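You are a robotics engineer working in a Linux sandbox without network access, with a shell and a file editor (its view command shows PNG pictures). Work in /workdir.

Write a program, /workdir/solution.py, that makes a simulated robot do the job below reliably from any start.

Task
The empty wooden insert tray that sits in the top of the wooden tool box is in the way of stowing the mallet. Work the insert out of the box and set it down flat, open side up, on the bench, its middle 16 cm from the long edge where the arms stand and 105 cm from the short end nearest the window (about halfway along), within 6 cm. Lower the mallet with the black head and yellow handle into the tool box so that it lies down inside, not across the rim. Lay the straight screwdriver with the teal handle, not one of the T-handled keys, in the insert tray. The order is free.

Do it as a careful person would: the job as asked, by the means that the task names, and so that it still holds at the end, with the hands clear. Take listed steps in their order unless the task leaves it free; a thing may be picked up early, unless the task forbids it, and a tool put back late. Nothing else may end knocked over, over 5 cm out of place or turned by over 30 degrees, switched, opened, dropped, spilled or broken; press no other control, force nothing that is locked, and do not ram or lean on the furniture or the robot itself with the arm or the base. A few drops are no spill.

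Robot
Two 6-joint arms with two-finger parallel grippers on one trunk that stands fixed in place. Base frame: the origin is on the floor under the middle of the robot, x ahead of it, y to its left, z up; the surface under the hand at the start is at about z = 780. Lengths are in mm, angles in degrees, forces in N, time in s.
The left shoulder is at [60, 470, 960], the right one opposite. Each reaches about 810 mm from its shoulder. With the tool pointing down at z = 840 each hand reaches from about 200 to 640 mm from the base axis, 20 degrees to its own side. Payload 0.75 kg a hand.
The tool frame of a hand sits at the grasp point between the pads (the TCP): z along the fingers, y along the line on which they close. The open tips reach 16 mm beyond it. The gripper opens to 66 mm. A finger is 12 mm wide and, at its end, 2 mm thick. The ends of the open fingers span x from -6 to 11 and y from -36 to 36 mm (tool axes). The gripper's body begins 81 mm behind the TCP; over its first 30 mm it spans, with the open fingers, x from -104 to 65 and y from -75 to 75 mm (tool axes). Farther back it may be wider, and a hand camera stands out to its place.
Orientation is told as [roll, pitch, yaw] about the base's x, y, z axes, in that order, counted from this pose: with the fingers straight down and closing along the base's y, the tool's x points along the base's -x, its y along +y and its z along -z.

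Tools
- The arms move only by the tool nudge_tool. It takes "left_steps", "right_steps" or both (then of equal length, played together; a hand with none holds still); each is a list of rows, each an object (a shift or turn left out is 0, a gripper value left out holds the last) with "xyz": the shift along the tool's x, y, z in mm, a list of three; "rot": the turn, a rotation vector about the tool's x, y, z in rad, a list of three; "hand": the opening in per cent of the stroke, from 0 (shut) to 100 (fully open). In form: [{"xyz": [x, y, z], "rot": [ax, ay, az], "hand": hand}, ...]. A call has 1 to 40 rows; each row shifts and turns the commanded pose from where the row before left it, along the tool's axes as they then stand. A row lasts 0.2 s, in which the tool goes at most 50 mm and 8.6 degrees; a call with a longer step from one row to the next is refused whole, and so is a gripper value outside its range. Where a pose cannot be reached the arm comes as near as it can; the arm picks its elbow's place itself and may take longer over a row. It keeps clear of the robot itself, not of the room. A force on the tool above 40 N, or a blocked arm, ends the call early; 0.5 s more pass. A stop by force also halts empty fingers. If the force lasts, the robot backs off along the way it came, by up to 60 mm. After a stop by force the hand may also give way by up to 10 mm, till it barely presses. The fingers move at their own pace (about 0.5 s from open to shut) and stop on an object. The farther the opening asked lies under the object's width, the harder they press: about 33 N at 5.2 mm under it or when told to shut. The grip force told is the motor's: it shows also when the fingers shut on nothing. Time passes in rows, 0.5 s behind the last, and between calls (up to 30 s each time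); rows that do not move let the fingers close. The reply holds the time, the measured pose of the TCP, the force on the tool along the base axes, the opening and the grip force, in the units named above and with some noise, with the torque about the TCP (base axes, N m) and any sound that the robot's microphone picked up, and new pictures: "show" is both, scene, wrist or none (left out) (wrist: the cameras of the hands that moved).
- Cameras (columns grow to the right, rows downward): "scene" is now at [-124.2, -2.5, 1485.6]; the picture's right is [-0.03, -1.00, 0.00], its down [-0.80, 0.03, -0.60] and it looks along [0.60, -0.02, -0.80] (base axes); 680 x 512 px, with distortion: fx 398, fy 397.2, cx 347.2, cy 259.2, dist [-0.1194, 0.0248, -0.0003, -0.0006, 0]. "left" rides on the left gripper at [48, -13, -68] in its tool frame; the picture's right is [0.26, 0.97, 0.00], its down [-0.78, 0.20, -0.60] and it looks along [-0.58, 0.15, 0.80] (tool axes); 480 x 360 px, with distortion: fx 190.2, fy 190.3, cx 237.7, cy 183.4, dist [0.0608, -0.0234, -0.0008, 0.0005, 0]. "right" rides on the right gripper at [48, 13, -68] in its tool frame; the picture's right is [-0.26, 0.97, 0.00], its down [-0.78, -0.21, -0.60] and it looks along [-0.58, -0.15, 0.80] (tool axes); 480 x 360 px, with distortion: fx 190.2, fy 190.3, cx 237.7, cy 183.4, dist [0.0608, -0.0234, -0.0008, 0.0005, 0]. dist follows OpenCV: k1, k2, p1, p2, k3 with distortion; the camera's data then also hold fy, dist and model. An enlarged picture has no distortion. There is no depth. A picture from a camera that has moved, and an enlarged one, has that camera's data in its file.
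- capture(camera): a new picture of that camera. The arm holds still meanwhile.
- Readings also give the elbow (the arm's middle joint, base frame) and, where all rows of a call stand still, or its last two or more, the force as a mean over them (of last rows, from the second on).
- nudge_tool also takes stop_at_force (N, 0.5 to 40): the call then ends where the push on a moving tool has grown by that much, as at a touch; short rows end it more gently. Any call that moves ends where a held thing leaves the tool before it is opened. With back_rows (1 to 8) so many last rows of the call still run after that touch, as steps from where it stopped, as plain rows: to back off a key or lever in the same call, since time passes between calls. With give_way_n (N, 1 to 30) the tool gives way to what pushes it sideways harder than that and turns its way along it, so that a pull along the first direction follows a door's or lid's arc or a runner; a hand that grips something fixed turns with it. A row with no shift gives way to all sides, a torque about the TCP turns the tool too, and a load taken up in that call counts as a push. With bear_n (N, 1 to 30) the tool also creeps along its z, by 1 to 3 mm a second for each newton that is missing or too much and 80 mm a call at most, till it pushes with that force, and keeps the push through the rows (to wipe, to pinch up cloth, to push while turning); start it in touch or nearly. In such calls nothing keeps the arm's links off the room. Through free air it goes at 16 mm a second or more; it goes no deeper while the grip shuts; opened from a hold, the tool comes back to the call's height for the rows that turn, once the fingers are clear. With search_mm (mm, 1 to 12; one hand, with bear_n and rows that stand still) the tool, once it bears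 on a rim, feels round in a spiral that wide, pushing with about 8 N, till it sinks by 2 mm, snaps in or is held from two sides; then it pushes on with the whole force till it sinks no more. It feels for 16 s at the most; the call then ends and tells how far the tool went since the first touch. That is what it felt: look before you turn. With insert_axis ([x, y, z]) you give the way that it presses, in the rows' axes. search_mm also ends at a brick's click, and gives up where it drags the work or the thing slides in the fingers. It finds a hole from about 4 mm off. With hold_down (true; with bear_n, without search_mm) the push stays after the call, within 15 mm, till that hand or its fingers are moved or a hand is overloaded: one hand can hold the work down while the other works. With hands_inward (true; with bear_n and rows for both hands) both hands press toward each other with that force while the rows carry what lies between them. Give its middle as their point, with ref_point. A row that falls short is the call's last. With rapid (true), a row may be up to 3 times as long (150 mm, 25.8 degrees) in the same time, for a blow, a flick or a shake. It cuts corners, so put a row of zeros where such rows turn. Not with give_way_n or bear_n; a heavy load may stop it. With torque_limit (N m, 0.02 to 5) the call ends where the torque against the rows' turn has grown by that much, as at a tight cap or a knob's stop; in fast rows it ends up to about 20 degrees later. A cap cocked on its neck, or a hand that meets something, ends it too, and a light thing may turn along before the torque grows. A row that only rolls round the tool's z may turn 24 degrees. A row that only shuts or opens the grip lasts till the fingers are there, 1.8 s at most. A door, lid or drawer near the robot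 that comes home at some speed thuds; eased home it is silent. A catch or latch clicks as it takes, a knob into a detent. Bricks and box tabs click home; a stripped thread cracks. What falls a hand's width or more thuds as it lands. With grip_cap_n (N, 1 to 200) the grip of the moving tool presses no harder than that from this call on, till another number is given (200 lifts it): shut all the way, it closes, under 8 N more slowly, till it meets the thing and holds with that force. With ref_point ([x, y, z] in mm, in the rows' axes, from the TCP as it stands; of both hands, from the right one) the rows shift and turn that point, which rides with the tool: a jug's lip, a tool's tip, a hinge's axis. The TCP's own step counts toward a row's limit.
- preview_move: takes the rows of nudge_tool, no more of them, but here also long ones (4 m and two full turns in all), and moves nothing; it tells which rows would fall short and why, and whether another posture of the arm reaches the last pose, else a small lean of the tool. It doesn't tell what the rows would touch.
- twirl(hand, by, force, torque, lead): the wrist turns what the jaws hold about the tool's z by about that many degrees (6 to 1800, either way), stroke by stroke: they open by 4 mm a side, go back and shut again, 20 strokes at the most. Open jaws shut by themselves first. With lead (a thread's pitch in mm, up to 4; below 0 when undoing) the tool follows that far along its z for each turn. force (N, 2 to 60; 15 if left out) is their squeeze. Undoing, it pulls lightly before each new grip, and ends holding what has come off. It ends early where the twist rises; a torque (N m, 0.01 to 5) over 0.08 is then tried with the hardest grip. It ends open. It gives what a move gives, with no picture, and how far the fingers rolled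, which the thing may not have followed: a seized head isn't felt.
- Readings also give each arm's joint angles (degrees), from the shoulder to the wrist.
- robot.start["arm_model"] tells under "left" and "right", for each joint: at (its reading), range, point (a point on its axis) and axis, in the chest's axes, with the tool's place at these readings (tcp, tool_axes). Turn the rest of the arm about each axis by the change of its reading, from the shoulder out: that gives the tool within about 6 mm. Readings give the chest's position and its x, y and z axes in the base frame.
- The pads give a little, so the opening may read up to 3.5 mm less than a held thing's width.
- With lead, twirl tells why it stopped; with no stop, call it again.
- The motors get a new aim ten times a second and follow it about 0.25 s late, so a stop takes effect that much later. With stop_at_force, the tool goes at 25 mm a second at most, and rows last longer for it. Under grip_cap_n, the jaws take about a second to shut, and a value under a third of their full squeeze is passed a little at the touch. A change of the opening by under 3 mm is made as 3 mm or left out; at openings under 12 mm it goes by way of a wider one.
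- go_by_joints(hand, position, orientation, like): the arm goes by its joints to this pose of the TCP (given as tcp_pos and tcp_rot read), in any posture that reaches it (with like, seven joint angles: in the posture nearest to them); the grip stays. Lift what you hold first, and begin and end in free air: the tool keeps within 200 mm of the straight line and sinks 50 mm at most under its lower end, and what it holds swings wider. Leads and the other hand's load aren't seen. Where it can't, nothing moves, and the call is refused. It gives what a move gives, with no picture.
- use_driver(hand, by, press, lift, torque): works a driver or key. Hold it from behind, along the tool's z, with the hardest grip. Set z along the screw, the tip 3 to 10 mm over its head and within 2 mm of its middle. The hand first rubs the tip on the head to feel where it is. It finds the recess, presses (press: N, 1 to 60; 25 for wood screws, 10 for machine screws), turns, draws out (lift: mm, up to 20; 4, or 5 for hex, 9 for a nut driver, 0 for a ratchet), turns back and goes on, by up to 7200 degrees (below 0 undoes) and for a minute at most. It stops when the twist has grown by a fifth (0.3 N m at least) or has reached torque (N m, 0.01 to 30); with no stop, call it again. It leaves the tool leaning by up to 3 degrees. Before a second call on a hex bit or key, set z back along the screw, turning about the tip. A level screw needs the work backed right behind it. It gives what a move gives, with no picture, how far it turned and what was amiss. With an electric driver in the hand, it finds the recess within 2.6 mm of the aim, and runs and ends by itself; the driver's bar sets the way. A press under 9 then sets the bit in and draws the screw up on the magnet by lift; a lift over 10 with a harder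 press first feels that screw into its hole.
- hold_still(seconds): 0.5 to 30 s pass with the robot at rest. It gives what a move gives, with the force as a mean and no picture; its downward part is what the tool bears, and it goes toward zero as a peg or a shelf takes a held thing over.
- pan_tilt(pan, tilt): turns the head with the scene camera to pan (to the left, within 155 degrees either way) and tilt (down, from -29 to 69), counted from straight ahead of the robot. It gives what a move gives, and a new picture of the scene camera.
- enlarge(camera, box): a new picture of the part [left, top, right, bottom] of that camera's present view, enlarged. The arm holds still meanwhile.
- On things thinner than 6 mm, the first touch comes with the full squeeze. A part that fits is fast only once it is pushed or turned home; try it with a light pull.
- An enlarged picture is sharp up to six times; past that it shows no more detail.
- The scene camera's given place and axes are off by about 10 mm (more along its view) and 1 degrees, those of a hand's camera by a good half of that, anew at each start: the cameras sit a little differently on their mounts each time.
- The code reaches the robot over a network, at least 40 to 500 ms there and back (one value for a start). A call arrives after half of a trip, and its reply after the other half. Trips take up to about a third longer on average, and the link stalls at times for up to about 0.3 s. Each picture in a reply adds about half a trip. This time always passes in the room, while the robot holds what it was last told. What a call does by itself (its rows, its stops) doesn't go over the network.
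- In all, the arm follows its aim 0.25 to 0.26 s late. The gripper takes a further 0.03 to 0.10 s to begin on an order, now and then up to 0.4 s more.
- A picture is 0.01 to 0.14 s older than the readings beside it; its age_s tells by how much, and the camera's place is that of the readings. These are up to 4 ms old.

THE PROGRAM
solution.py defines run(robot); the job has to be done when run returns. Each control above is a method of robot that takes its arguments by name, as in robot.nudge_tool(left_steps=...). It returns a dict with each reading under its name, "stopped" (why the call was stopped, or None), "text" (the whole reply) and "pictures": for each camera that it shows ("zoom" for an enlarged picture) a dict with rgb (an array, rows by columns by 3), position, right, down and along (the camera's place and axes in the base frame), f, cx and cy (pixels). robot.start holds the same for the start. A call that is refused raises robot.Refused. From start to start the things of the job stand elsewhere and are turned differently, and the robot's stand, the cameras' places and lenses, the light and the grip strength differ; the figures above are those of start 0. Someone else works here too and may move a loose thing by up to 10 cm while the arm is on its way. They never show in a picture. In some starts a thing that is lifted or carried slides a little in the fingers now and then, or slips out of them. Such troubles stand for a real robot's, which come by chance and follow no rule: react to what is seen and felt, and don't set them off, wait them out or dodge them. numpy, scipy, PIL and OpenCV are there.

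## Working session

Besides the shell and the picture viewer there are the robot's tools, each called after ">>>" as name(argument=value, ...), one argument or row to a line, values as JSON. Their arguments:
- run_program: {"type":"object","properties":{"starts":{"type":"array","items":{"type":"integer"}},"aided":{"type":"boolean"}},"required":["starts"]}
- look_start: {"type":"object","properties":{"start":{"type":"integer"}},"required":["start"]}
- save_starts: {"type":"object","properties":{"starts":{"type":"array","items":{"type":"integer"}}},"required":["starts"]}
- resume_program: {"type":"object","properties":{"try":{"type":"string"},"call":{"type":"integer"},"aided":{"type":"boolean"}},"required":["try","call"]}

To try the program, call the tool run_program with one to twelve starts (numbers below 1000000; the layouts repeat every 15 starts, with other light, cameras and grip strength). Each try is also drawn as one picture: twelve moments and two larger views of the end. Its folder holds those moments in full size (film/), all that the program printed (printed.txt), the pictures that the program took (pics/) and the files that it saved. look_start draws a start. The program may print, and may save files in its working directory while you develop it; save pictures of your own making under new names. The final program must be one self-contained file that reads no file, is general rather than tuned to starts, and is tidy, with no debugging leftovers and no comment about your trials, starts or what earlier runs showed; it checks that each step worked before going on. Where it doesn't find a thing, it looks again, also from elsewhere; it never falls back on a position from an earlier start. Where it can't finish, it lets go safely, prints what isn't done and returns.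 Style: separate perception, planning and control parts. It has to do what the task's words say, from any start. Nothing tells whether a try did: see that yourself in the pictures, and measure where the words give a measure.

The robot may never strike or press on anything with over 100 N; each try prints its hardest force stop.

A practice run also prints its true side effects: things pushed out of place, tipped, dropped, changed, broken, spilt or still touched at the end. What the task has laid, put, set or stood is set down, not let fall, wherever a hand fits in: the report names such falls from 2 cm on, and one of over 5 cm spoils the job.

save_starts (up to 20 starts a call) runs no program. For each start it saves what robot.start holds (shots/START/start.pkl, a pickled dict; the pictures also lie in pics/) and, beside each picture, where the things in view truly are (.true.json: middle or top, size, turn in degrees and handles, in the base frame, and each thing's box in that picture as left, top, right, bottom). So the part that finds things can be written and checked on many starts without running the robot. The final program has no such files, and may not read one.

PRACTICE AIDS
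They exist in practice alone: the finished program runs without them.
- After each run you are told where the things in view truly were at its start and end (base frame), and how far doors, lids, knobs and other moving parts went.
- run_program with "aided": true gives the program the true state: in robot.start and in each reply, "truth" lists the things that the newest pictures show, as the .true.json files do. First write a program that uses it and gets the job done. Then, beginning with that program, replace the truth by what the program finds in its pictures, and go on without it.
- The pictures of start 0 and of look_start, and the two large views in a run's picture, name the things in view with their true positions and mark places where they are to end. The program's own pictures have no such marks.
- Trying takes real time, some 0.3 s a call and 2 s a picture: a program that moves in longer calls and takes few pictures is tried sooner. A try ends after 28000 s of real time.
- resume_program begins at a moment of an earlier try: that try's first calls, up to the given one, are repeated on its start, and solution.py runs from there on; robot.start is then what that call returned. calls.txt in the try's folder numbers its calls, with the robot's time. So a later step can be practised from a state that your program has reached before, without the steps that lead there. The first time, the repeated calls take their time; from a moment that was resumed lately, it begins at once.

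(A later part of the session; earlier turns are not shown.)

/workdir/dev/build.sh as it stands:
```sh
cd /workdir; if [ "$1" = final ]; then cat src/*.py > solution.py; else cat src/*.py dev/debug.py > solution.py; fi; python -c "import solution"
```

```bash
cd /workdir && cat src/80_job.py
```

```text
# ----------------------------------------------------------------------------
# The job
# ----------------------------------------------------------------------------

HEAD_VIEWS = ((0, 50), (-25, 50), (25, 50))
GRIP_WIDTHS = {"tray": (2.5, 11.0), "mallet": (14.0, 29.0), "screwdriver": (11.0, 22.0)}
ZOOM_RADII = {"mallet": 210.0, "screwdriver": 135.0}
MAY_REST_HIGH = {"tray": 12.0, "mallet": 30.0, "screwdriver": 20.0}
FAIR_PRICE = 0.55
EASED_LIFT = 4.0
MAX_ROUNDS, MAX_SETBACKS, MAX_SLIDES, MAX_VIEWS, MAX_DOUBTS = 30, 6, 4, 6, 2


@dataclass
class Load:
    """What a hand holds, and its pose in the tool frame."""
    name: str
    held: Pose


class Slipped(Setback):
    """A held thing has left the fingers."""


class Job:
    def __init__(self, robot):
        self.link, self.scene = Link(robot), Scene()
        self.start = robot.start
        models = {side: ArmModel(robot.start, side) for side in SIDES}
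        self.observer = Observer(models, self.scene)
        self.planners = {side: Planner(model, self.scene) for side, model in models.items()}
        self.arms = {side: Arm(self.link, model) for side, model in models.items()}
        self.last_seen = {}
        self.setbacks = dict.fromkeys(SHAPES, 0)
        self.slides = dict.fromkeys(SHAPES, 0)

    # Looking

    def head_view(self, pan, tilt):
        return self.observer.view(self.link.call("pan_tilt", pan=pan, tilt=tilt), "scene")

    def enlarge(self, view, point, radius):
        """An enlarged view of what lies around a point in the head's latest view."""
        half = view.size / 2 / np.clip(view.size[1] * view.pose.local(point)[2] / (2 * radius * view.focal[1]), 1, 5)
        middle = np.clip(view.project(point), half, view.size - half)
        reply = self.link.call("enlarge", camera="scene", box=np.r_[middle - half, middle + half].round().astype(int).tolist())
        return self.observer.enlarged(view, reply["pictures"]["zoom"])

    def glance(self, arm, held=()):
        """Views from the head and from an arm's hand, with the box's pose and that hand's error checked by them."""
        reply = arm.pause(show="both")
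        head = self.observer.view(reply, "scene")
        if self.observer.locate("box", [head], held):
            self.observer.calibrate_hand(arm.side, reply, held=held)
        return [head, self.observer.view(reply, arm.side)]

    def look_at(self, arm, name):
        """Finds a thing near a hand. A tool is placed by that hand's camera alone, whose errors the hand shares."""
        views = self.glance(arm)
        return self.observer.locate(name, views) if name == "tray" else self.observer.locate_by_hand(name, arm.side, self.link.reply)

    def survey(self):
        """Calibrates the cameras and finds the bench and the box."""
        for side, arm in self.arms.items():
            arm.move([self.parking(arm)], Arm.BRISK)
            replies = []
            for opening in (STROKE / 2, STROKE):
                arm.set_jaws(opening)
                replies.append(arm.pause(show="wrist"))
            self.observer.calibrate_mount(side, replies)
        if not any(self.observer.calibrate(self.link.call("pan_tilt", pan=pan, tilt=tilt), self.start) for pan, tilt in HEAD_VIEWS):
            raise Setback("the tool box is nowhere to be seen")
        views = [self.observer.view(self.link.reply, "scene")]
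        for pan in (-35, 35):
            views.append(self.head_view(pan, 44))
            self.scene.bench = find_bench(views, self.scene.poses["box"], self.scene.blocks())
            if self.scene.bench:
                return
        raise Setback("the bench's edges are nowhere to be seen")

    def find_from_head(self, name, view):
        """Looks for a thing in the head's latest view, and for a tool in enlarged parts of it, the likeliest first."""
        if name not in ZOOM_RADII:
            return self.observer.locate(name, [view])
        points = self.observer.suspects(name, view)[:4]
        if name in self.scene.poses:
            known = (self.scene.poses[name] @ FINDERS[name].middle).p
            if not view.shows(known[None], self.scene.blocks(name))[0]:
                return True
            points = [known] + [point for point in points if np.linalg.norm(point - known) > 30]
        return any(self.observer.locate(name, [self.enlarge(view, point, ZOOM_RADII[name])]) for point in points)

    def search(self, name, head):
        """Looks for a thing with the hands' cameras, first where it was last and where the head's view does not reach."""
        chances = Chances(self.scene, name, head, [arm.model.shoulder for arm in self.arms.values()])
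        if name in self.last_seen:
            chances.hint(self.last_seen[name], 55.0, 200.0)
        view = head
        for _ in range(MAX_VIEWS):
            for rank, point in enumerate(self.observer.suspects(name, view)[:2] if name in FINDERS else []):
                chances.hint(point, 35.0, 80.0 / (1 + rank))
            options = [(*planner.viewpoint(self.observer.view(self.start, side), chances.points, chances.weights), side)
                       for side, planner in self.planners.items()]
            tool, _, side = max(options, key=lambda option: option[1])
            if tool is None:
                break
            arm = self.arms[side]
            self.park(but=arm)
            arm.set_jaws(STROKE)
            self.travel(arm, tool)
            if self.look_at(arm, name):
                return True
            view = self.observer.view(self.link.reply, side)
            chances.rule_out(view)
        return False

    def forget(self, name):
        if name in self.scene.poses:
            self.last_seen[name] = self.scene.poses.pop(name).p

    def take_stock(self, doubted=()):
        """Brings all poses up to date, with the arms out of the way; doubted things are looked for from near."""
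        self.park()
        view = self.head_view(*HEAD_VIEWS[0])
        missing = [name for name in SHAPES if name in doubted or not self.find_from_head(name, view)]
        for name in missing:
            if name == "box" or (name == "mallet" and self.scene.lies_in("mallet", "box") and name not in doubted):
                continue
            if name in self.scene.poses:
                self.last_seen[name] = self.scene.poses[name].p
            if not self.search(name, view):
                self.forget(name)

    # Moving

    @staticmethod
    def parking(arm):
        return leaning_tool(arm.model.shoulder + (240, 50 * np.sign(arm.model.shoulder[1]), 190), 180)

    def park(self, but=None):
        for arm in self.arms.values():
            if arm is not but and arm.tool.gap(self.parking(arm))[0] > 50:
                self.travel(arm, self.parking(arm))

    def travel(self, arm, goal, load=None, within=None):
        route = self.planners[arm.side].route(arm.tool, goal, arm.opening, *((load.name, load.held) if load else ()))
        if route is None:
            raise Setback(f"the {arm.side} arm has no clear way")
        arm.move(route[1:], Arm.CAREFUL if load else Arm.BRISK, within)

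    # Taking

    def choose(self, errand, most=np.inf):
        """The arm and the grip that serve best, or None if none does for that price."""
        options = [(*planner.best_pick(errand), side) for side, planner in self.planners.items()]
        pick, price, side = min(options, key=lambda option: option[1])
        return (self.arms[side], pick) if price < most else None

    def approach(self, arm, errand, pick, most=np.inf):
        """Brings the hand before a thing and follows it until it is seen to lie where the grip expects it."""
        name = errand.name
        self.park(but=arm)
        arm.set_jaws(STROKE)
        for _ in range(4):
            self.travel(arm, pick.ready, within=8.0)
            before = self.scene.poses[name]
            if not self.look_at(arm, name):
                self.forget(name)
                raise Setback(f"the {name} is not where it was")
            distance, angle = before.gap(self.scene.poses[name])
            if distance < 20 and angle < 8:
                return replace(pick, tool=self.scene.poses[name] @ before.inverse() @ pick.tool)
            pick, price = self.planners[arm.side].best_pick(errand, near=arm.tool)
            if price >= most:
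                break
        raise Setback(f"the {name} has moved")

    @staticmethod
    def grips(arm, name):
        least, most = GRIP_WIDTHS[name]
        return least < arm.opening < most

    def grasp(self, arm, name, pick):
        arm.set_jaws(pick.opening)
        arm.move([backed(pick.tool, 36.0)], within=3.5)
        if arm.feel(pick.tool) < 10:
            if pick.firm:
                arm.touch_down()
                arm.model.correct(self.link.reply, arm.tool.shifted((pick.tool.p[2] - arm.tool.p[2]) * UP))
            arm.set_jaws(0)
            if self.grips(arm, name) or pick.thin:
                return Load(name, pick.held)
            arm.set_jaws(pick.opening)
        arm.move([pick.ready])
        raise Setback(f"the fingers missed the {name}")

    # Carrying and setting down

    def check_grip(self, arm, load):
        self.scene.move(load.name, arm.tool @ load.held)
        if not self.grips(arm, load.name):
            raise Slipped(f"the {load.name} has slipped out")

    def check_hold(self, arm, load):
        """Looks at how the hand holds its load and at where that is to go."""
        self.check_grip(arm, load)
        blocks = placed(SHAPES[load.name], arm.tool @ load.held)
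        views = self.glance(arm, [block.grown(4) for block in blocks])
        self.check_grip(arm, load)
        if load.name == "tray":
            load.held = self.observer.held_tray(views, arm.tool, load.held)
            return
        if load.name == "screwdriver":
            self.observer.locate("tray", views, blocks)
        middle = (arm.tool @ load.held @ FINDERS[load.name].middle).p
        views[0] = self.enlarge(views[0], middle, ZOOM_RADII[load.name])
        load.held, tool = self.observer.held_tool(load.name, views, arm.tool, load.held)
        if load.name == "mallet":
            arm.model.correct(self.link.reply, tool)

    def release(self, arm, name, away):
        arm.set_jaws(GRIP_WIDTHS[name][1] + 16)
        arm.move([away])

    def set_down(self, arm, load, place):
        """Lowers a load from above its place and lets go if it has come to rest there; tells whether it has."""
        above, rest = place.above @ load.held.inverse(), place.rest @ load.held.inverse()
        arm.move([above], within=4.0)
        close = rest.toward(above, 45.0 / rest.gap(above)[0])
        clear = close.gap(above)[0] < 30 or arm.feel(close) < 20
        if clear and close.gap(above)[0] > 30:
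            arm.move([close], within=5.0)
        rests = clear and arm.feel(rest, 7.0) < MAY_REST_HIGH[load.name]
        self.check_grip(arm, load)
        if rests:
            self.scene.move(load.name, place.rest)
            self.scene.fallen.pop(load.name, None)
            self.release(arm, load.name, above)
        else:
            arm.move([above])
        return rests

    def loosened(self, load, taken):
        """Whether the mallet has swung or slid in the fingers so far that it is better taken anew."""
        distance, angle = load.held.inverse().gap(taken.inverse())
        return load.name == "mallet" and self.setbacks["mallet"] < 2 and (distance > 14 or angle > 14)

    def deliver(self, arm, errand, load, way):
        """Lifts a load along the way, carries it over one of its places and sets it down there."""
        taken, lifted = load.held, False
        for _ in range(6):
            try:
                if not lifted:
                    arm.move(way, within=14.0)
                self.check_hold(arm, load)
                if not lifted and self.loosened(load, taken):
                    break
                lifted = True
                place, _ = self.planners[arm.side].best_place(errand, load.held, arm.tool, per_mm=0.001)
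                if place is None:
                    break
                above = place.above @ load.held.inverse()
                distance, angle = arm.tool.gap(above)
                if distance > 25 or angle > 12:
                    self.travel(arm, above, load, within=14.0)
                elif self.set_down(arm, load, place):
                    return
            except Slipped:
                raise
            except Setback as setback:
                self.check_grip(arm, load)
                print(f"Going on with the {load.name}: {setback}.")
        raise Setback(f"the {load.name} could not be carried to its place in this grip")

    def put_back(self, arm, load, lifted):
        """Frees a hand that could not deliver its load: sets that down under where it was lifted to, or else where it is."""
        with contextlib.suppress(Setback):
            if self.grips(arm, load.name) and arm.tool.gap(lifted)[0] > 25:
                self.travel(arm, lifted, load, within=8.0)
        if self.grips(arm, load.name):
            arm.feel(arm.tool.shifted((BENCH_Z + 10 - arm.tool.p[2]) * UP))
        self.scene.fallen[load.name] = arm.tool @ load.held
        self.forget(load.name)
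        rise = BENCH_Z + BOX_HEIGHT + 50 - arm.tool.p[2] if self.scene.holds("box", arm.tool.p, 40) else 60.0
        self.release(arm, load.name, arm.tool.shifted(max(rise, 0) * UP))

    def transfer(self, errand, most=np.inf):
        """Takes a thing to one of its places; tells whether there was a plan for that."""
        choice = self.choose(errand, most)
        if choice is None:
            return False
        arm = choice[0]
        pick = self.approach(arm, errand, choice[1], most + 0.15)
        way = [motion @ pick.tool for motion in errand.motions(self.scene)]
        load = self.grasp(arm, errand.name, pick)
        try:
            self.deliver(arm, errand, load, way)
        except Setback:
            self.put_back(arm, load, way[-1])
            raise
        self.look_at(arm, errand.name)
        return True

    def slide(self, errand):
        """Draws a thing over what it rests on; tells whether there was a need and a plan for that."""
        name = errand.name
        choice = self.slides[name] < MAX_SLIDES and np.linalg.norm(errand.motions(self.scene)[-1].p) > 20 and self.choose(errand)
        if not choice:
            return False
        arm = choice[0]
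        pick = self.approach(arm, errand, choice[1])
        self.grasp(arm, name, pick)
        self.slides[name] += 1
        start = arm.tool
        if name != "tray":
            arm.steer([start.shifted(EASED_LIFT * UP)], Arm.FEELING)
        arm.feel(errand.motions(self.scene)[-1] @ start.shifted(2 * UP))
        self.scene.move(name, self.scene.poses[name].shifted((arm.tool.p - start.p) * [1, 1, 0]))
        self.release(arm, name, backed(arm.tool, pick.distance))
        return True

    # Deciding

    def undone(self):
        """What is still to do, by the thing that it concerns and in the order in which to do it."""
        scene = self.scene
        checks = (("tray", scene.tray_placed, "the insert tray is not in its place on the bench"),
                  ("mallet", scene.lies_in("mallet", "box"), "the mallet does not lie in the tool box"),
                  ("screwdriver", scene.lies_in("screwdriver", "tray"), "the screwdriver does not lie in the tray"))
        return {name: f"the {name} fell into its place and has not been set down there" if done else fault
                for name, done, fault in checks if not done or name in scene.fallen}

    def move_tray(self):
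        """A tray that has fallen under the ledges cannot be lifted past them."""
        if self.scene.tray_at_box and self.scene.poses["tray"].p[2] < BENCH_Z + LEDGE_TOP - 40:
            return False
        return (self.scene.tray_seated and self.slide(SLIDE_TRAY)) or self.transfer(PLACE_TRAY)

    def move_mallet(self):
        """Where no grip serves well for both lifting the mallet and stowing it, it is first drawn nearer."""
        if "tray" not in self.scene.poses or self.scene.tray_at_box:
            return False
        if not self.scene.holds("box", self.scene.poses["mallet"].p) and np.linalg.norm(mallet_slide(self.scene)) > 25:
            if self.transfer(STOW_MALLET, FAIR_PRICE) or self.slide(DRAW_MALLET):
                return True
        return self.transfer(STOW_MALLET)

    def move_screwdriver(self):
        """Where the screwdriver cannot be taken, the tray is drawn away from it, or it is drawn to a better spot."""
        if "tray" not in self.scene.poses or self.scene.poses["tray"].tilt > 5:
            return False
        if self.transfer(LAY_DRIVER):
            return True
        if self.scene.tray_at_box or self.scene.holds("tray", self.scene.poses["screwdriver"].p):
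            return False
        if crowding(self.scene.poses["screwdriver"], placed(TRAY_BLOCKS, self.scene.poses["tray"])) > 15:
            if self.slide(DRAW_TRAY_ASIDE):
                self.take_stock()
                return "screwdriver" not in self.scene.poses or self.move_screwdriver()
        return self.slide(DRAW_DRIVER)

    def attend_to(self, name):
        """Tries the next step for a thing; tells whether there was one to try."""
        if name not in self.scene.poses or self.setbacks[name] >= MAX_SETBACKS:
            return False
        try:
            return {"tray": self.move_tray, "mallet": self.move_mallet, "screwdriver": self.move_screwdriver}[name]()
        except Setback as setback:
            print(f"Trying again: {setback}.")
            self.setbacks[name] += 1
            return True

    def work(self):
        """Does the job step by step, looking anew after each; returns what is left undone."""
        doubted, doubts = (), 0
        for _ in range(MAX_ROUNDS):
            try:
                if self.scene.bench is None:
                    self.survey()
                self.take_stock(doubted)
                left = tuple(self.undone())
                doubted = () if any(self.attend_to(name) for name in left) else left
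                doubts += bool(doubted)
                if not left or doubts > MAX_DOUBTS:
                    break
            except Setback as setback:
                print(f"Trying again: {setback}.")
        with contextlib.suppress(Setback):
            self.park()
        return list(self.undone().values()) if self.scene.bench else ["the bench or the tool box was not found, so nothing was moved"]


def run(robot):
    left = Job(robot).work()
    print("Not done: " + "; ".join(left) + "." if left else "Done.")
```

```bash
cd /workdir && cat src/50_kinematics.py src/70_control.py
```

```text
# ----------------------------------------------------------------------------
# Planning: reach, clearance and routes
# ----------------------------------------------------------------------------

AMPLE_REACH, LIFTING_REACH = 75.0, 125.0  # reach to spare, in general and for lifting the mallet


class Track:
    """Tool poses at short steps along straight legs through the given poses."""

    def __init__(self, poses, mm=20.0, degrees=8.0):
        points, turns = [poses[0].p[None]], [poses[0].R[None]]
        for a, b in zip(poses, poses[1:]):
            spin = Rotation.from_matrix(a.R.T @ b.R).as_rotvec()
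            count = int(np.ceil(max(np.linalg.norm(b.p - a.p) / mm, np.degrees(np.linalg.norm(spin)) / degrees, 1e-6)))
            shares = np.arange(1, count + 1)[:, None] / count
            points.append(a.p + shares * (b.p - a.p))
            turns.append(a.R @ Rotation.from_rotvec(shares * spin).as_matrix())
        self.p, self.R = np.concatenate(points), np.concatenate(turns)

    def poses(self):
        return [Pose(p, R) for p, R in zip(self.p, self.R)]

    def carry(self, points):
        return points @ self.R.transpose(0, 2, 1) + self.p[:, None]


class Room:
    """Tells how much room an arm has along a track: 1 is ample, 0 is touching or out of reach.

    Walls are kept clear of by everything. Fingers and load may touch the close blocks, and the rest
    of the arm may come nearer to these than to walls.
    """

    AMPLE_GAP, AMPLE_TRAVEL = 25.0, 10.0
    PALM = skin(PALM_BLOCKS, 22)
    FOREARM_SHARES = np.linspace(0, 1, 11)[:, None]
    FOREARM_RADII = np.array([40, 40, 40, 40, 38, 26, 26, 26, 50, 55, 55])

    def __init__(self, model, walls, close=(), opening=STROKE, load=None, ample_reach=AMPLE_REACH):
        self.model, self.walls, self.close, self.ample_reach = model, list(walls), list(close), ample_reach
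        self.soft = skin(finger_blocks(opening), 25)
        if load is not None:
            self.soft = np.concatenate([self.soft, load])

    def reach(self, track):
        _, _, spare, travel = self.model.posture(track)
        return np.minimum(spare / self.ample_reach, travel / self.AMPLE_TRAVEL)

    def gap(self, track):
        elbows, wrists, _, _ = self.model.posture(track)
        forearm = wrists[:, None] + self.FOREARM_SHARES * (elbows - wrists)[:, None]
        palm = track.carry(self.PALM)
        hand = np.concatenate([palm, track.carry(self.soft)], axis=1)
        return np.min([self.nearest(self.walls, hand), 2 * self.nearest(self.close, palm),
                       self.nearest(self.walls + self.close, forearm, self.FOREARM_RADII)], axis=0)

    @staticmethod
    def nearest(blocks, points, radii=0.0):
        gap = np.full(len(points), 100.0)
        middle = points.mean(axis=1)
        extent = np.linalg.norm(points - middle[:, None], axis=2).max(axis=1) + np.max(radii)
        for block in blocks:
            near = block.distance(middle) - extent < np.minimum(gap, 50)
            if near.any():
                gap[near] = np.minimum(gap[near], (block.distance(points[near]) - radii).min(axis=1))
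        return gap

    def ease(self, poses, wanted=-np.inf):
        """The least room on the way through the poses; an upper bound of it once it falls below wanted."""
        track = Track(poses)
        reach = min(1.0, self.reach(track).min())
        return reach if reach <= max(wanted, 0) else reach * min(1.0, self.gap(track).min() / self.AMPLE_GAP)


def leaning_tool(position, yaw, pitch=0.0, roll=0.0):
    """A tool pose with its x toward yaw; pitch leans the wrist that way, roll leans it sideways."""
    return Pose(position, turn(UP, yaw + 180) @ turn([1, 0, 0], roll) @ turn([0, 1, 0], -pitch) @ TOOL_DOWN)


def backed(tool, distance):
    return tool.shifted(-distance * tool.R[:, 2])


class Router:
    """Finds poses from start to goal between which an arm keeps a clearance, or near either end what it has there."""

    MOST_TURN = 160.0  # on one leg, so that the sense of the turn is beyond doubt

    def __init__(self, room, start, goal, clearance):
        self.room, self.start, self.goal, self.clearance = room, start, goal, clearance
        self.ends = Track([start, goal], 1e4, 360.0)
        self.end_gaps, self.least_reach = room.gap(self.ends) - 3, min(0.4, room.reach(self.ends).min() - 0.05)

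    @staticmethod
    def length(a, b):
        distance, angle = a.gap(b)
        return np.hypot(distance, 1.5 * angle) + 15

    def cost(self, a, b):
        """The length of a straight leg, weighted by its lack of room and height; infinite if it is barred."""
        track = Track([a, b], 30.0, 12.0)
        reach = self.room.reach(track)
        if reach.min() < self.least_reach or a.gap(b)[1] > self.MOST_TURN:
            return np.inf
        gap = self.room.gap(track)
        least_gap = (self.end_gaps + 0.2 * np.linalg.norm(track.p[:, None] - self.ends.p, axis=2)).min(axis=1)
        if (gap < np.minimum(least_gap, self.clearance)).any():
            return np.inf
        unease = (np.maximum(0, 1 - gap / 45) ** 2 * 12 + np.maximum(0, 1 - reach) ** 2 * 4
                  + np.clip((BENCH_Z + 200 - track.p[:, 2]) / 200, 0, 1) * 3)
        return self.length(a, b) * (1 + unease.mean())

    def lowest(self):
        """The lowest way that goes straight up, across and straight down; None if all such are barred."""
        start, goal = self.start, self.goal
        middle = Pose((start.p + goal.p) / 2, start.toward(goal, 0.5).R)
        for top in max(start.p[2], goal.p[2]) + np.array([0, 5, 10, 20, 35, 50]):
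            for half_turn in (middle.R, turn(UP, 180) @ middle.R):
                way = [start, *(Pose((*pose.p[:2], top), pose.R) for pose in (start, Pose(middle.p, half_turn), goal)), goal]
                if self.room.reach(Track(way)).min() > self.least_reach and all(
                        np.isfinite(self.cost(a, b)) for a, b in zip(way, way[1:])):
                    return way
        return None

    def stations(self, count):
        """Start, goal and roomy poses around them, turned about the vertical."""
        rng, start, goal = np.random.default_rng(1), self.start, self.goal
        nodes = [start, goal]
        for _ in range(count * 12):
            base = nodes[rng.integers(2)]
            inward = (self.room.model.shoulder - base.p) * [1, 1, 0]
            if rng.random() < 0.4:
                position, spin = base.p + inward * rng.uniform(0, 0.3) + UP * rng.uniform(10, 200), rng.normal(0, 10)
            else:
                position = start.p + rng.random() * (goal.p - start.p) + inward * rng.uniform(0, 0.35) + rng.normal(0, 50, 3)
                position[2], spin = rng.uniform(BENCH_Z + 100, BENCH_Z + 340), rng.uniform(-180, 180)
            node = Pose(position, turn(UP, spin) @ base.R)
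            if self.room.ease([node], 0.45) > 0.45:
                nodes.append(node)
                if len(nodes) == count:
                    break
        return nodes

    def roomiest(self, count):
        """The cheapest way over so many stations; None if there is none."""
        start, goal = self.start, self.goal
        if self.cost(start, goal) < (8.0 if start.gap(goal)[0] < 160 else 1.15) * self.length(start, goal):
            return [start, goal]
        nodes = self.stations(count)
        costs = np.array([[self.length(a, b) for b in nodes] for a in nodes])
        known = np.zeros(costs.shape, bool)
        for _ in range(1500):
            total, before = dijkstra(costs, indices=0, return_predecessors=True)
            if not np.isfinite(total[1]):
                return None
            path = [1]
            while path[0] != 0:
                path.insert(0, before[path[0]])
            unknown = [(i, j) for i, j in zip(path, path[1:]) if not known[i, j]]
            if not unknown:
                return [nodes[i] for i in path]
            for i, j in unknown:
                costs[i, j] = costs[j, i] = self.cost(nodes[i], nodes[j])
                known[i, j] = known[j, i] = True
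        return None


# ----------------------------------------------------------------------------
# Control
# ----------------------------------------------------------------------------

class Setback(Exception):
    """A step did not work out."""


class Link:
    """The robot, with the last reply that held readings."""

    def __init__(self, robot):
        self.robot, self.reply = robot, robot.start

    def call(self, control, **arguments):
        try:
            reply = getattr(self.robot, control)(**arguments)
        except self.robot.Refused as refusal:
            raise Setback(f"{control} was refused: {refusal}") from refusal
        if "left_tcp_pos" in reply:
            self.reply = reply
        return reply


SHOULDER_PLAY, ELBOW_PLAY = 0.0018, 0.55  # degrees that friction holds back: per mm of reach, and in all
REVERSAL = 0.2


def against_friction(model, track, drive):
    """Aims that draw the tool along a track of read poses: shoulder and elbow lead by what their friction holds back.

    The drive tells, from -1 to 1, which way these two joints were last driven; the one at the end is returned too.
    """
    angles = model.joints(track.p, track.R)[0][:, 1:3]
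    aims = []
    for pose, change in zip(track.poses(), np.diff(angles, axis=0, prepend=angles[:1])):
        drive = np.clip(drive + change / REVERSAL, -1, 1)
        reach = np.linalg.norm((pose.p - model.shoulder)[:2])
        aims.append(model.swung(pose, drive[0] * SHOULDER_PLAY * reach, drive[1] * ELBOW_PLAY))
    return aims, drive


class Arm:
    """Moves one arm to true tool poses. Its soft joints trail the aim, so the aim keeps the lead that it has."""

    MAX_ROWS = 40
    BRISK, CAREFUL, FEELING = (36.0, 8.0), (20.0, 6.0), (5.0, 1.5)
    TOUCH, BEARING, PROBE, MOST_LEAD, MOST_LAG = 12.0, 4.0, 8.0, 80.0, 25.0

    def __init__(self, link, model):
        self.link, self.model, self.side = link, model, model.side
        self.aim, self.drive = self.read, np.zeros(2)

    @property
    def read(self):
        return read_pose(self.link.reply, self.side)

    @property
    def tool(self):
        return self.model.tool(self.link.reply)

    @property
    def opening(self):
        return self.model.opening(self.link.reply)

    def nudge(self, rows, **options):
        return self.link.call("nudge_tool", **{self.side + "_steps": rows}, **options)

    def pause(self, show):
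        """Holds still for a moment; returns the readings and the pictures asked for."""
        return self.nudge([{}], show=show)

    def set_jaws(self, opening):
        self.nudge([{"hand": float(np.clip(100 * opening / STROKE, 0, 100))}, {}])

    def follow(self, aims, **options):
        """Leads the aim through poses a row apart; returns why the robot stopped on the way, or None."""
        for first in range(0, len(aims), self.MAX_ROWS):
            part = aims[first:first + self.MAX_ROWS]
            steps = [(a.inverse() @ b).six() for a, b in zip([self.aim] + part, part)]
            rows = [{"xyz": step[:3].tolist(), "rot": np.radians(step[3:]).tolist()} for step in steps]
            stopped = self.nudge(rows, **options)["stopped"]
            if stopped:
                self.aim, self.drive = self.read, np.zeros(2)
                return stopped
            self.aim = part[-1]
        return None

    def steer(self, poses, pace, **options):
        """Moves the tool through the poses; returns why the robot stopped on the way, or None."""
        start = self.read
        track = Track([start] + [Pose(*self.model.as_read(pose.p, pose.R)) for pose in poses], *pace)
        aims, self.drive = against_friction(self.model, track, self.drive)
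        lead = Pose(self.aim.p - aims[0].p, self.aim.R @ aims[0].R.T) if self.aim.gap(start)[0] < self.MOST_LEAD else Pose()
        aims = Track([self.aim] + [aim.led(lead) for aim in aims[1:]], 1.25 * pace[0], 1.05 * pace[1]).poses()
        stopped = self.follow(aims[1:], **options)
        if self.aim.gap(self.read)[1] > self.MOST_LAG:
            return self.follow(aims[-2::-1]) or "the wrist could not follow, so it went back"
        return stopped

    def move(self, poses, pace=CAREFUL, within=None):
        """Moves through free air and, if asked, corrects till the tool is within so many mm of the last pose."""
        for _ in range(4):
            stopped = self.steer(poses, pace)
            if stopped:
                raise Setback(f"the {self.side} arm stopped: {stopped}")
            distance, angle = self.tool.gap(poses[-1])
            if distance < (within or 40.0) and angle < (within or 40.0) / 2:
                return
            poses = poses[-1:]
        if distance > 20:
            raise Setback(f"the {self.side} arm did not get where it should")

    def feel(self, target, beyond=0.0):
        """Goes straight to a pose, and on by beyond, till something bears; returns how far it stayed short.

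        Friction in the joints can feel like a touch, so only what also stops short, unguarded steps counts.
        The push of these steps is taken back afterwards.
        """
        way, stalls, eased = unit(target.p - self.tool.p), 0, self.aim

        def short():
            return (target.p - self.tool.p) @ way

        for _ in range(10):
            before = short()
            if before < 3.0 or stalls == 2:
                break
            self.steer([self.tool.toward(target, min(1.0, self.PROBE / before))], self.FEELING)
            stalls = stalls + 1 if before - short() < 2.0 else 0
            if not stalls:
                self.steer([target.shifted(beyond * way)], self.FEELING, stop_at_force=self.TOUCH)
                eased = self.aim
        shortfall = short()
        if stalls:
            self.follow(Track([self.aim, eased], *self.CAREFUL).poses()[1:])
        return shortfall

    def touch_down(self):
        """Creeps straight down till the tool bears lightly on what is just below it."""
        before = self.read
        self.nudge([{}] * 6, bear_n=self.BEARING, insert_axis=(self.aim.R.T @ -UP).tolist())
        self.aim = self.aim.shifted(self.read.p - before.p)
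```

```bash
cd /workdir && sh dev/build.sh && cat dev/debug.py | head -120 && cat dev/brief.py
```

```text
# ---- development only
import pickle, time as _time, functools, traceback
np.set_printoptions(precision=1, suppress=True, linewidth=200)
_LOG = []
_OUT = []
_print = print
def print(*a, **k):
    _OUT.append(' '.join(map(str, a))); _print(*a, **k)
_TRUTH = {}
def _desc(tool):
    z = tool.R[:, 2]
    return f"{tool.p} x{heading(tool.R[:,0]):.0f} t{np.degrees(np.arccos(np.clip(-z[2],-1,1))):.0f}>{heading(-z):.0f}"
def _true(name):
    t = _TRUTH.get({'box': 'wooden tool box', 'tray': 'tool tray', 'mallet': 'rubber mallet', 'screwdriver': 'teal screwdriver'}[name])
    if not t: return None
    c = np.array(t['centre'], float)
    if name == 'box': return c - (7, 0, 89), t['yaw'] + 90, t['tilt']
    if name == 'tray': return c - (0, 0, 14), t['yaw'] + 90, t['tilt']
    if name == 'mallet': return c + direction(t['yaw']) * 130.5, t['yaw'] + 180, t['tilt']
    return c - direction(t['yaw']) * 42.5, t['yaw'], t['tilt']
def _err(name, pose):
    t = _true(name)
    if t is not None and name == 'mallet':
        c = np.array(_TRUTH['rubber mallet']['centre'], float)
        return f" ERRmid {pose.apply((130.5, 0, 0)) - c + (0, 0, 6.8)} {wrap(pose.yaw - t[1]):.1f} truetilt {t[2]}"
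    return '' if t is None else f" ERR {pose.p - t[0]} {wrap(pose.yaw - t[1]):.1f} truetilt {t[2]}"
def _wrap(cls, name, after):
    f = getattr(cls, name)
    @functools.wraps(f)
    def g(self, *a, **k):
        t0 = _time.process_time(); r = f(self, *a, **k); dt = _time.process_time() - t0
        m = after(self, r, *a, **k)
        if m: _OUT.append(' '.join((f"[{len(_LOG)}] {m}" + (f" ({dt:.0f}s)" if dt > 2 else '')).split()))
        return r
    setattr(cls, name, g)
def _call(self, r, control, **k):
    _LOG.append((control, k, r))
    for t in r.get('truth', []) or []:
        if 'centre' in t: _TRUTH[t['name']] = t
    if r.get('stopped'): return 'STOP ' + r['stopped'][:110].replace('stopped in ', '').replace('the force on the tool ', '').replace('by as much as was asked; the commanded pose now', '')
_wrap(Link, 'call', _call)
def _armstate(a, t): 
    return f"{a.side[0]} {_desc(t)} off {a.tool.p - t.p} {a.tool.gap(t)[1]:.1f} lead {a.aim.p - a.read.p} F {np.round(a.link.reply[a.side + '_force'])} w {a.opening}"
_wrap(Arm, 'move', lambda s, r, poses, *a, **k: f"move{len(poses)} " + _armstate(s, poses[-1]))
_wrap(Arm, 'feel', lambda s, r, t, *a, **k: f"feel {r:.1f} " + _armstate(s, t))
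_wrap(Arm, 'set_jaws', lambda s, r, o: f"jaws {o} -> {s.opening} F {np.round(s.link.reply[s.side + '_force'])} grip {s.link.reply[s.side + '_grasp_force']} dz {s.model.offset[2]:.1f}" if o == 0 else None)
_wrap(Observer, 'locate', lambda s, r, name, v, *a: f"locate {name} {r} " + (f"{s.scene.poses[name].p} {s.scene.poses[name].yaw:.1f}" + _err(name, s.scene.poses[name]) if name in s.scene.poses else '') if name != 'box' or not r or len(_LOG) < 18 else None)
_wrap(Observer, 'locate_by_hand', lambda s, r, name, side, reply: f"byhand {name} {r} {s.models[side].offset} {Pose(R=s.models[side].twist).six()[3:]} " + (f"{s.scene.poses[name].p} {s.scene.poses[name].yaw:.1f}" + _err(name, s.scene.poses[name]) if name in s.scene.poses else '') if name == 'mallet' else None)
_wrap(Observer, 'calibrate_hand', lambda s, r, side, *a, **k: f"hand {side[0]} {s.models[side].offset} {Pose(R=s.models[side].twist).six()[3:]}" if r else None)
_wrap(Observer, 'calibrate', lambda s, r, *a: f"calibrate {r} {s.head_error.six()}")
_wrap(Observer, 'held_tray', lambda s, r, v, tool, held: f"held tray {(held.inverse() @ r).six()} tilt {(tool @ r).tilt:.1f}" + _err('tray', tool @ r))
_wrap(Observer, 'held_tool', lambda s, r, name, v, tool, held: f"held {name} {r[0].inverse().p} d {(held.inverse() @ r[0]).six()[3:]} hand {(tool.inverse() @ r[1]).six()} tilt {(r[1] @ r[0]).tilt:.1f}" + _err(name, r[1] @ r[0]))
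_wrap(Arm, 'touch_down', lambda s, r: f"touch {s.tool.p} F {np.round(s.link.reply[s.side + '_force'])}")
_wrap(Planner, 'best_pick', lambda s, r, e, *a, **k: f"pick {s.model.side[0]} {e.name}_{'pick' if e.places else 'pull'} {r[1]:.2f} {_desc(r[0].tool)}" if r[0] else None)
_wrap(Planner, 'route', lambda s, r, a, b, o, name=None, held=None: f"route {name} {[np.round(p.p).astype(int).tolist() for p in r] if r else r}" if name else None)
_wrap(Planner, 'viewpoint', lambda s, r, *a: f"viewpoint {s.model.side[0]} {r[1]:.0f}")
_wrap(Job, 'survey', lambda s, r: f"bench {s.scene.bench} goal {s.scene.tray_goal}")
_VIEWS = []
def _snap(self, name):
    f = getattr(Observer, name)
    def g(self, thing, views, *a):
        _VIEWS.append((len(_LOG), name, thing, [dict(rgb=v.rgb, pose=(v.pose.p, v.pose.R), focal=v.focal, centre=v.centre, dist=v.dist, screens=[(b.low, b.high, b.frame.p, b.frame.R) for b in v.screens]) for v in views],
                       {k: (p.p, p.R) for k, p in self.scene.poses.items()}, [(x.p, x.R) if isinstance(x, Pose) else [(b.low, b.high, b.frame.p, b.frame.R) for b in x] for x in a], {k: _true(k) for k in SHAPES}))
        return f(self, thing, views, *a)
    setattr(Observer, name, g)
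_snap(None, 'locate'); _snap(None, 'held_tool')
_fit_mallet = Observer.fit_mallet
def _fm(self, views, held, sigma, pivot=None):
    if pivot: _VIEWS.append((len(_LOG), 'locate', 'mallet', [dict(rgb=v.rgb, pose=(v.pose.p, v.pose.R), focal=v.focal, centre=v.centre, dist=v.dist, screens=[(b.low, b.high, b.frame.p, b.frame.R) for b in v.screens]) for v in views], {k: (p.p, p.R) for k, p in self.scene.poses.items()}, [], {k: _true(k) for k in SHAPES}))
    return _fit_mallet(self, views, held, sigma, pivot)
Observer.fit_mallet = _fm
_run = run
def run(robot):
    _LOG.clear(); _OUT.clear(); _VIEWS.clear(); _TRUTH.clear()
    try: _run(robot)
    except Exception: traceback.print_exc(file=__import__('sys').stdout)
    finally:
        pickle.dump(dict(start=robot.start, log=_LOG, views=_VIEWS), open('log.pkl', 'wb')); open('dbg.txt', 'w').write('\n'.join(_OUT) + '\n')
import re,sys,glob
def nums(s): return [float(x) for x in re.findall(r'-?\d+\.?\d*',s)]
for pat in sys.argv[1:]:
  for d in sorted(glob.glob(f'/workdir/runs/{pat}*')):
    out=[]
    for l in open(d+'/dbg.txt'):
        l=l.strip();m=re.match(r'\[(\d+)\] (\w+)',l)
        if not m:
            if l!='Done.': out.append('\n   !! '+l[:110])
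            continue
        n,k=m.groups();g=lambda key:nums(l.split(key)[1].split(']')[0])
        if k=='pick': out.append(f"\n  {n} {l.split()[2]} {l.split()[3]} {l.split()[4]} {re.search(r't[0-9]+',l.split(']')[-1]).group(0)}")
        elif k=='feel': out.append(f"f{float(l.split()[2]):.0f}")
        elif k=='STOP': out.append('!40N' if 'limit' in l else '!left' if 'left the' in l else 's' if 'changed' in l else '!'+l[:60])
        elif k=='jaws': out.append('w'+l.split()[4])
        elif k in('locate','byhand') and 'False' in l: out.append('no-'+l.split()[2][:3]+('H' if k=='byhand' else ''))
        elif k=='viewpoint' and ' l ' in l: out.append('VIEW')
        elif k=='held':
            if 'tray' in l: v=g('tray');out.append(f"h({max(map(abs,v[:3])):.0f},{max(map(abs,v[3:])):.0f}°)")
            else: out.append(f"h({' '.join('%.0f'%x for x in nums(l.split(']')[1]))};{max(map(abs,g(' d '))):.0f}°)")
        elif k.startswith('move'):
            o=g(' off ')
            if max(map(abs,o))>17: out.append(f"off{max(map(abs,o)):.0f}@{n}")
        if 'ERR' in l and 'False' not in l:
            e=nums(l.split('ERR')[1])
            if max(map(abs,e[:3]))>17 : out.append(f"ERR{l.split()[2][:3]}@{n}{[round(x) for x in e[:3]]}".replace(' ',''))
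    print(d.split('/')[-1],' '.join(out))
```

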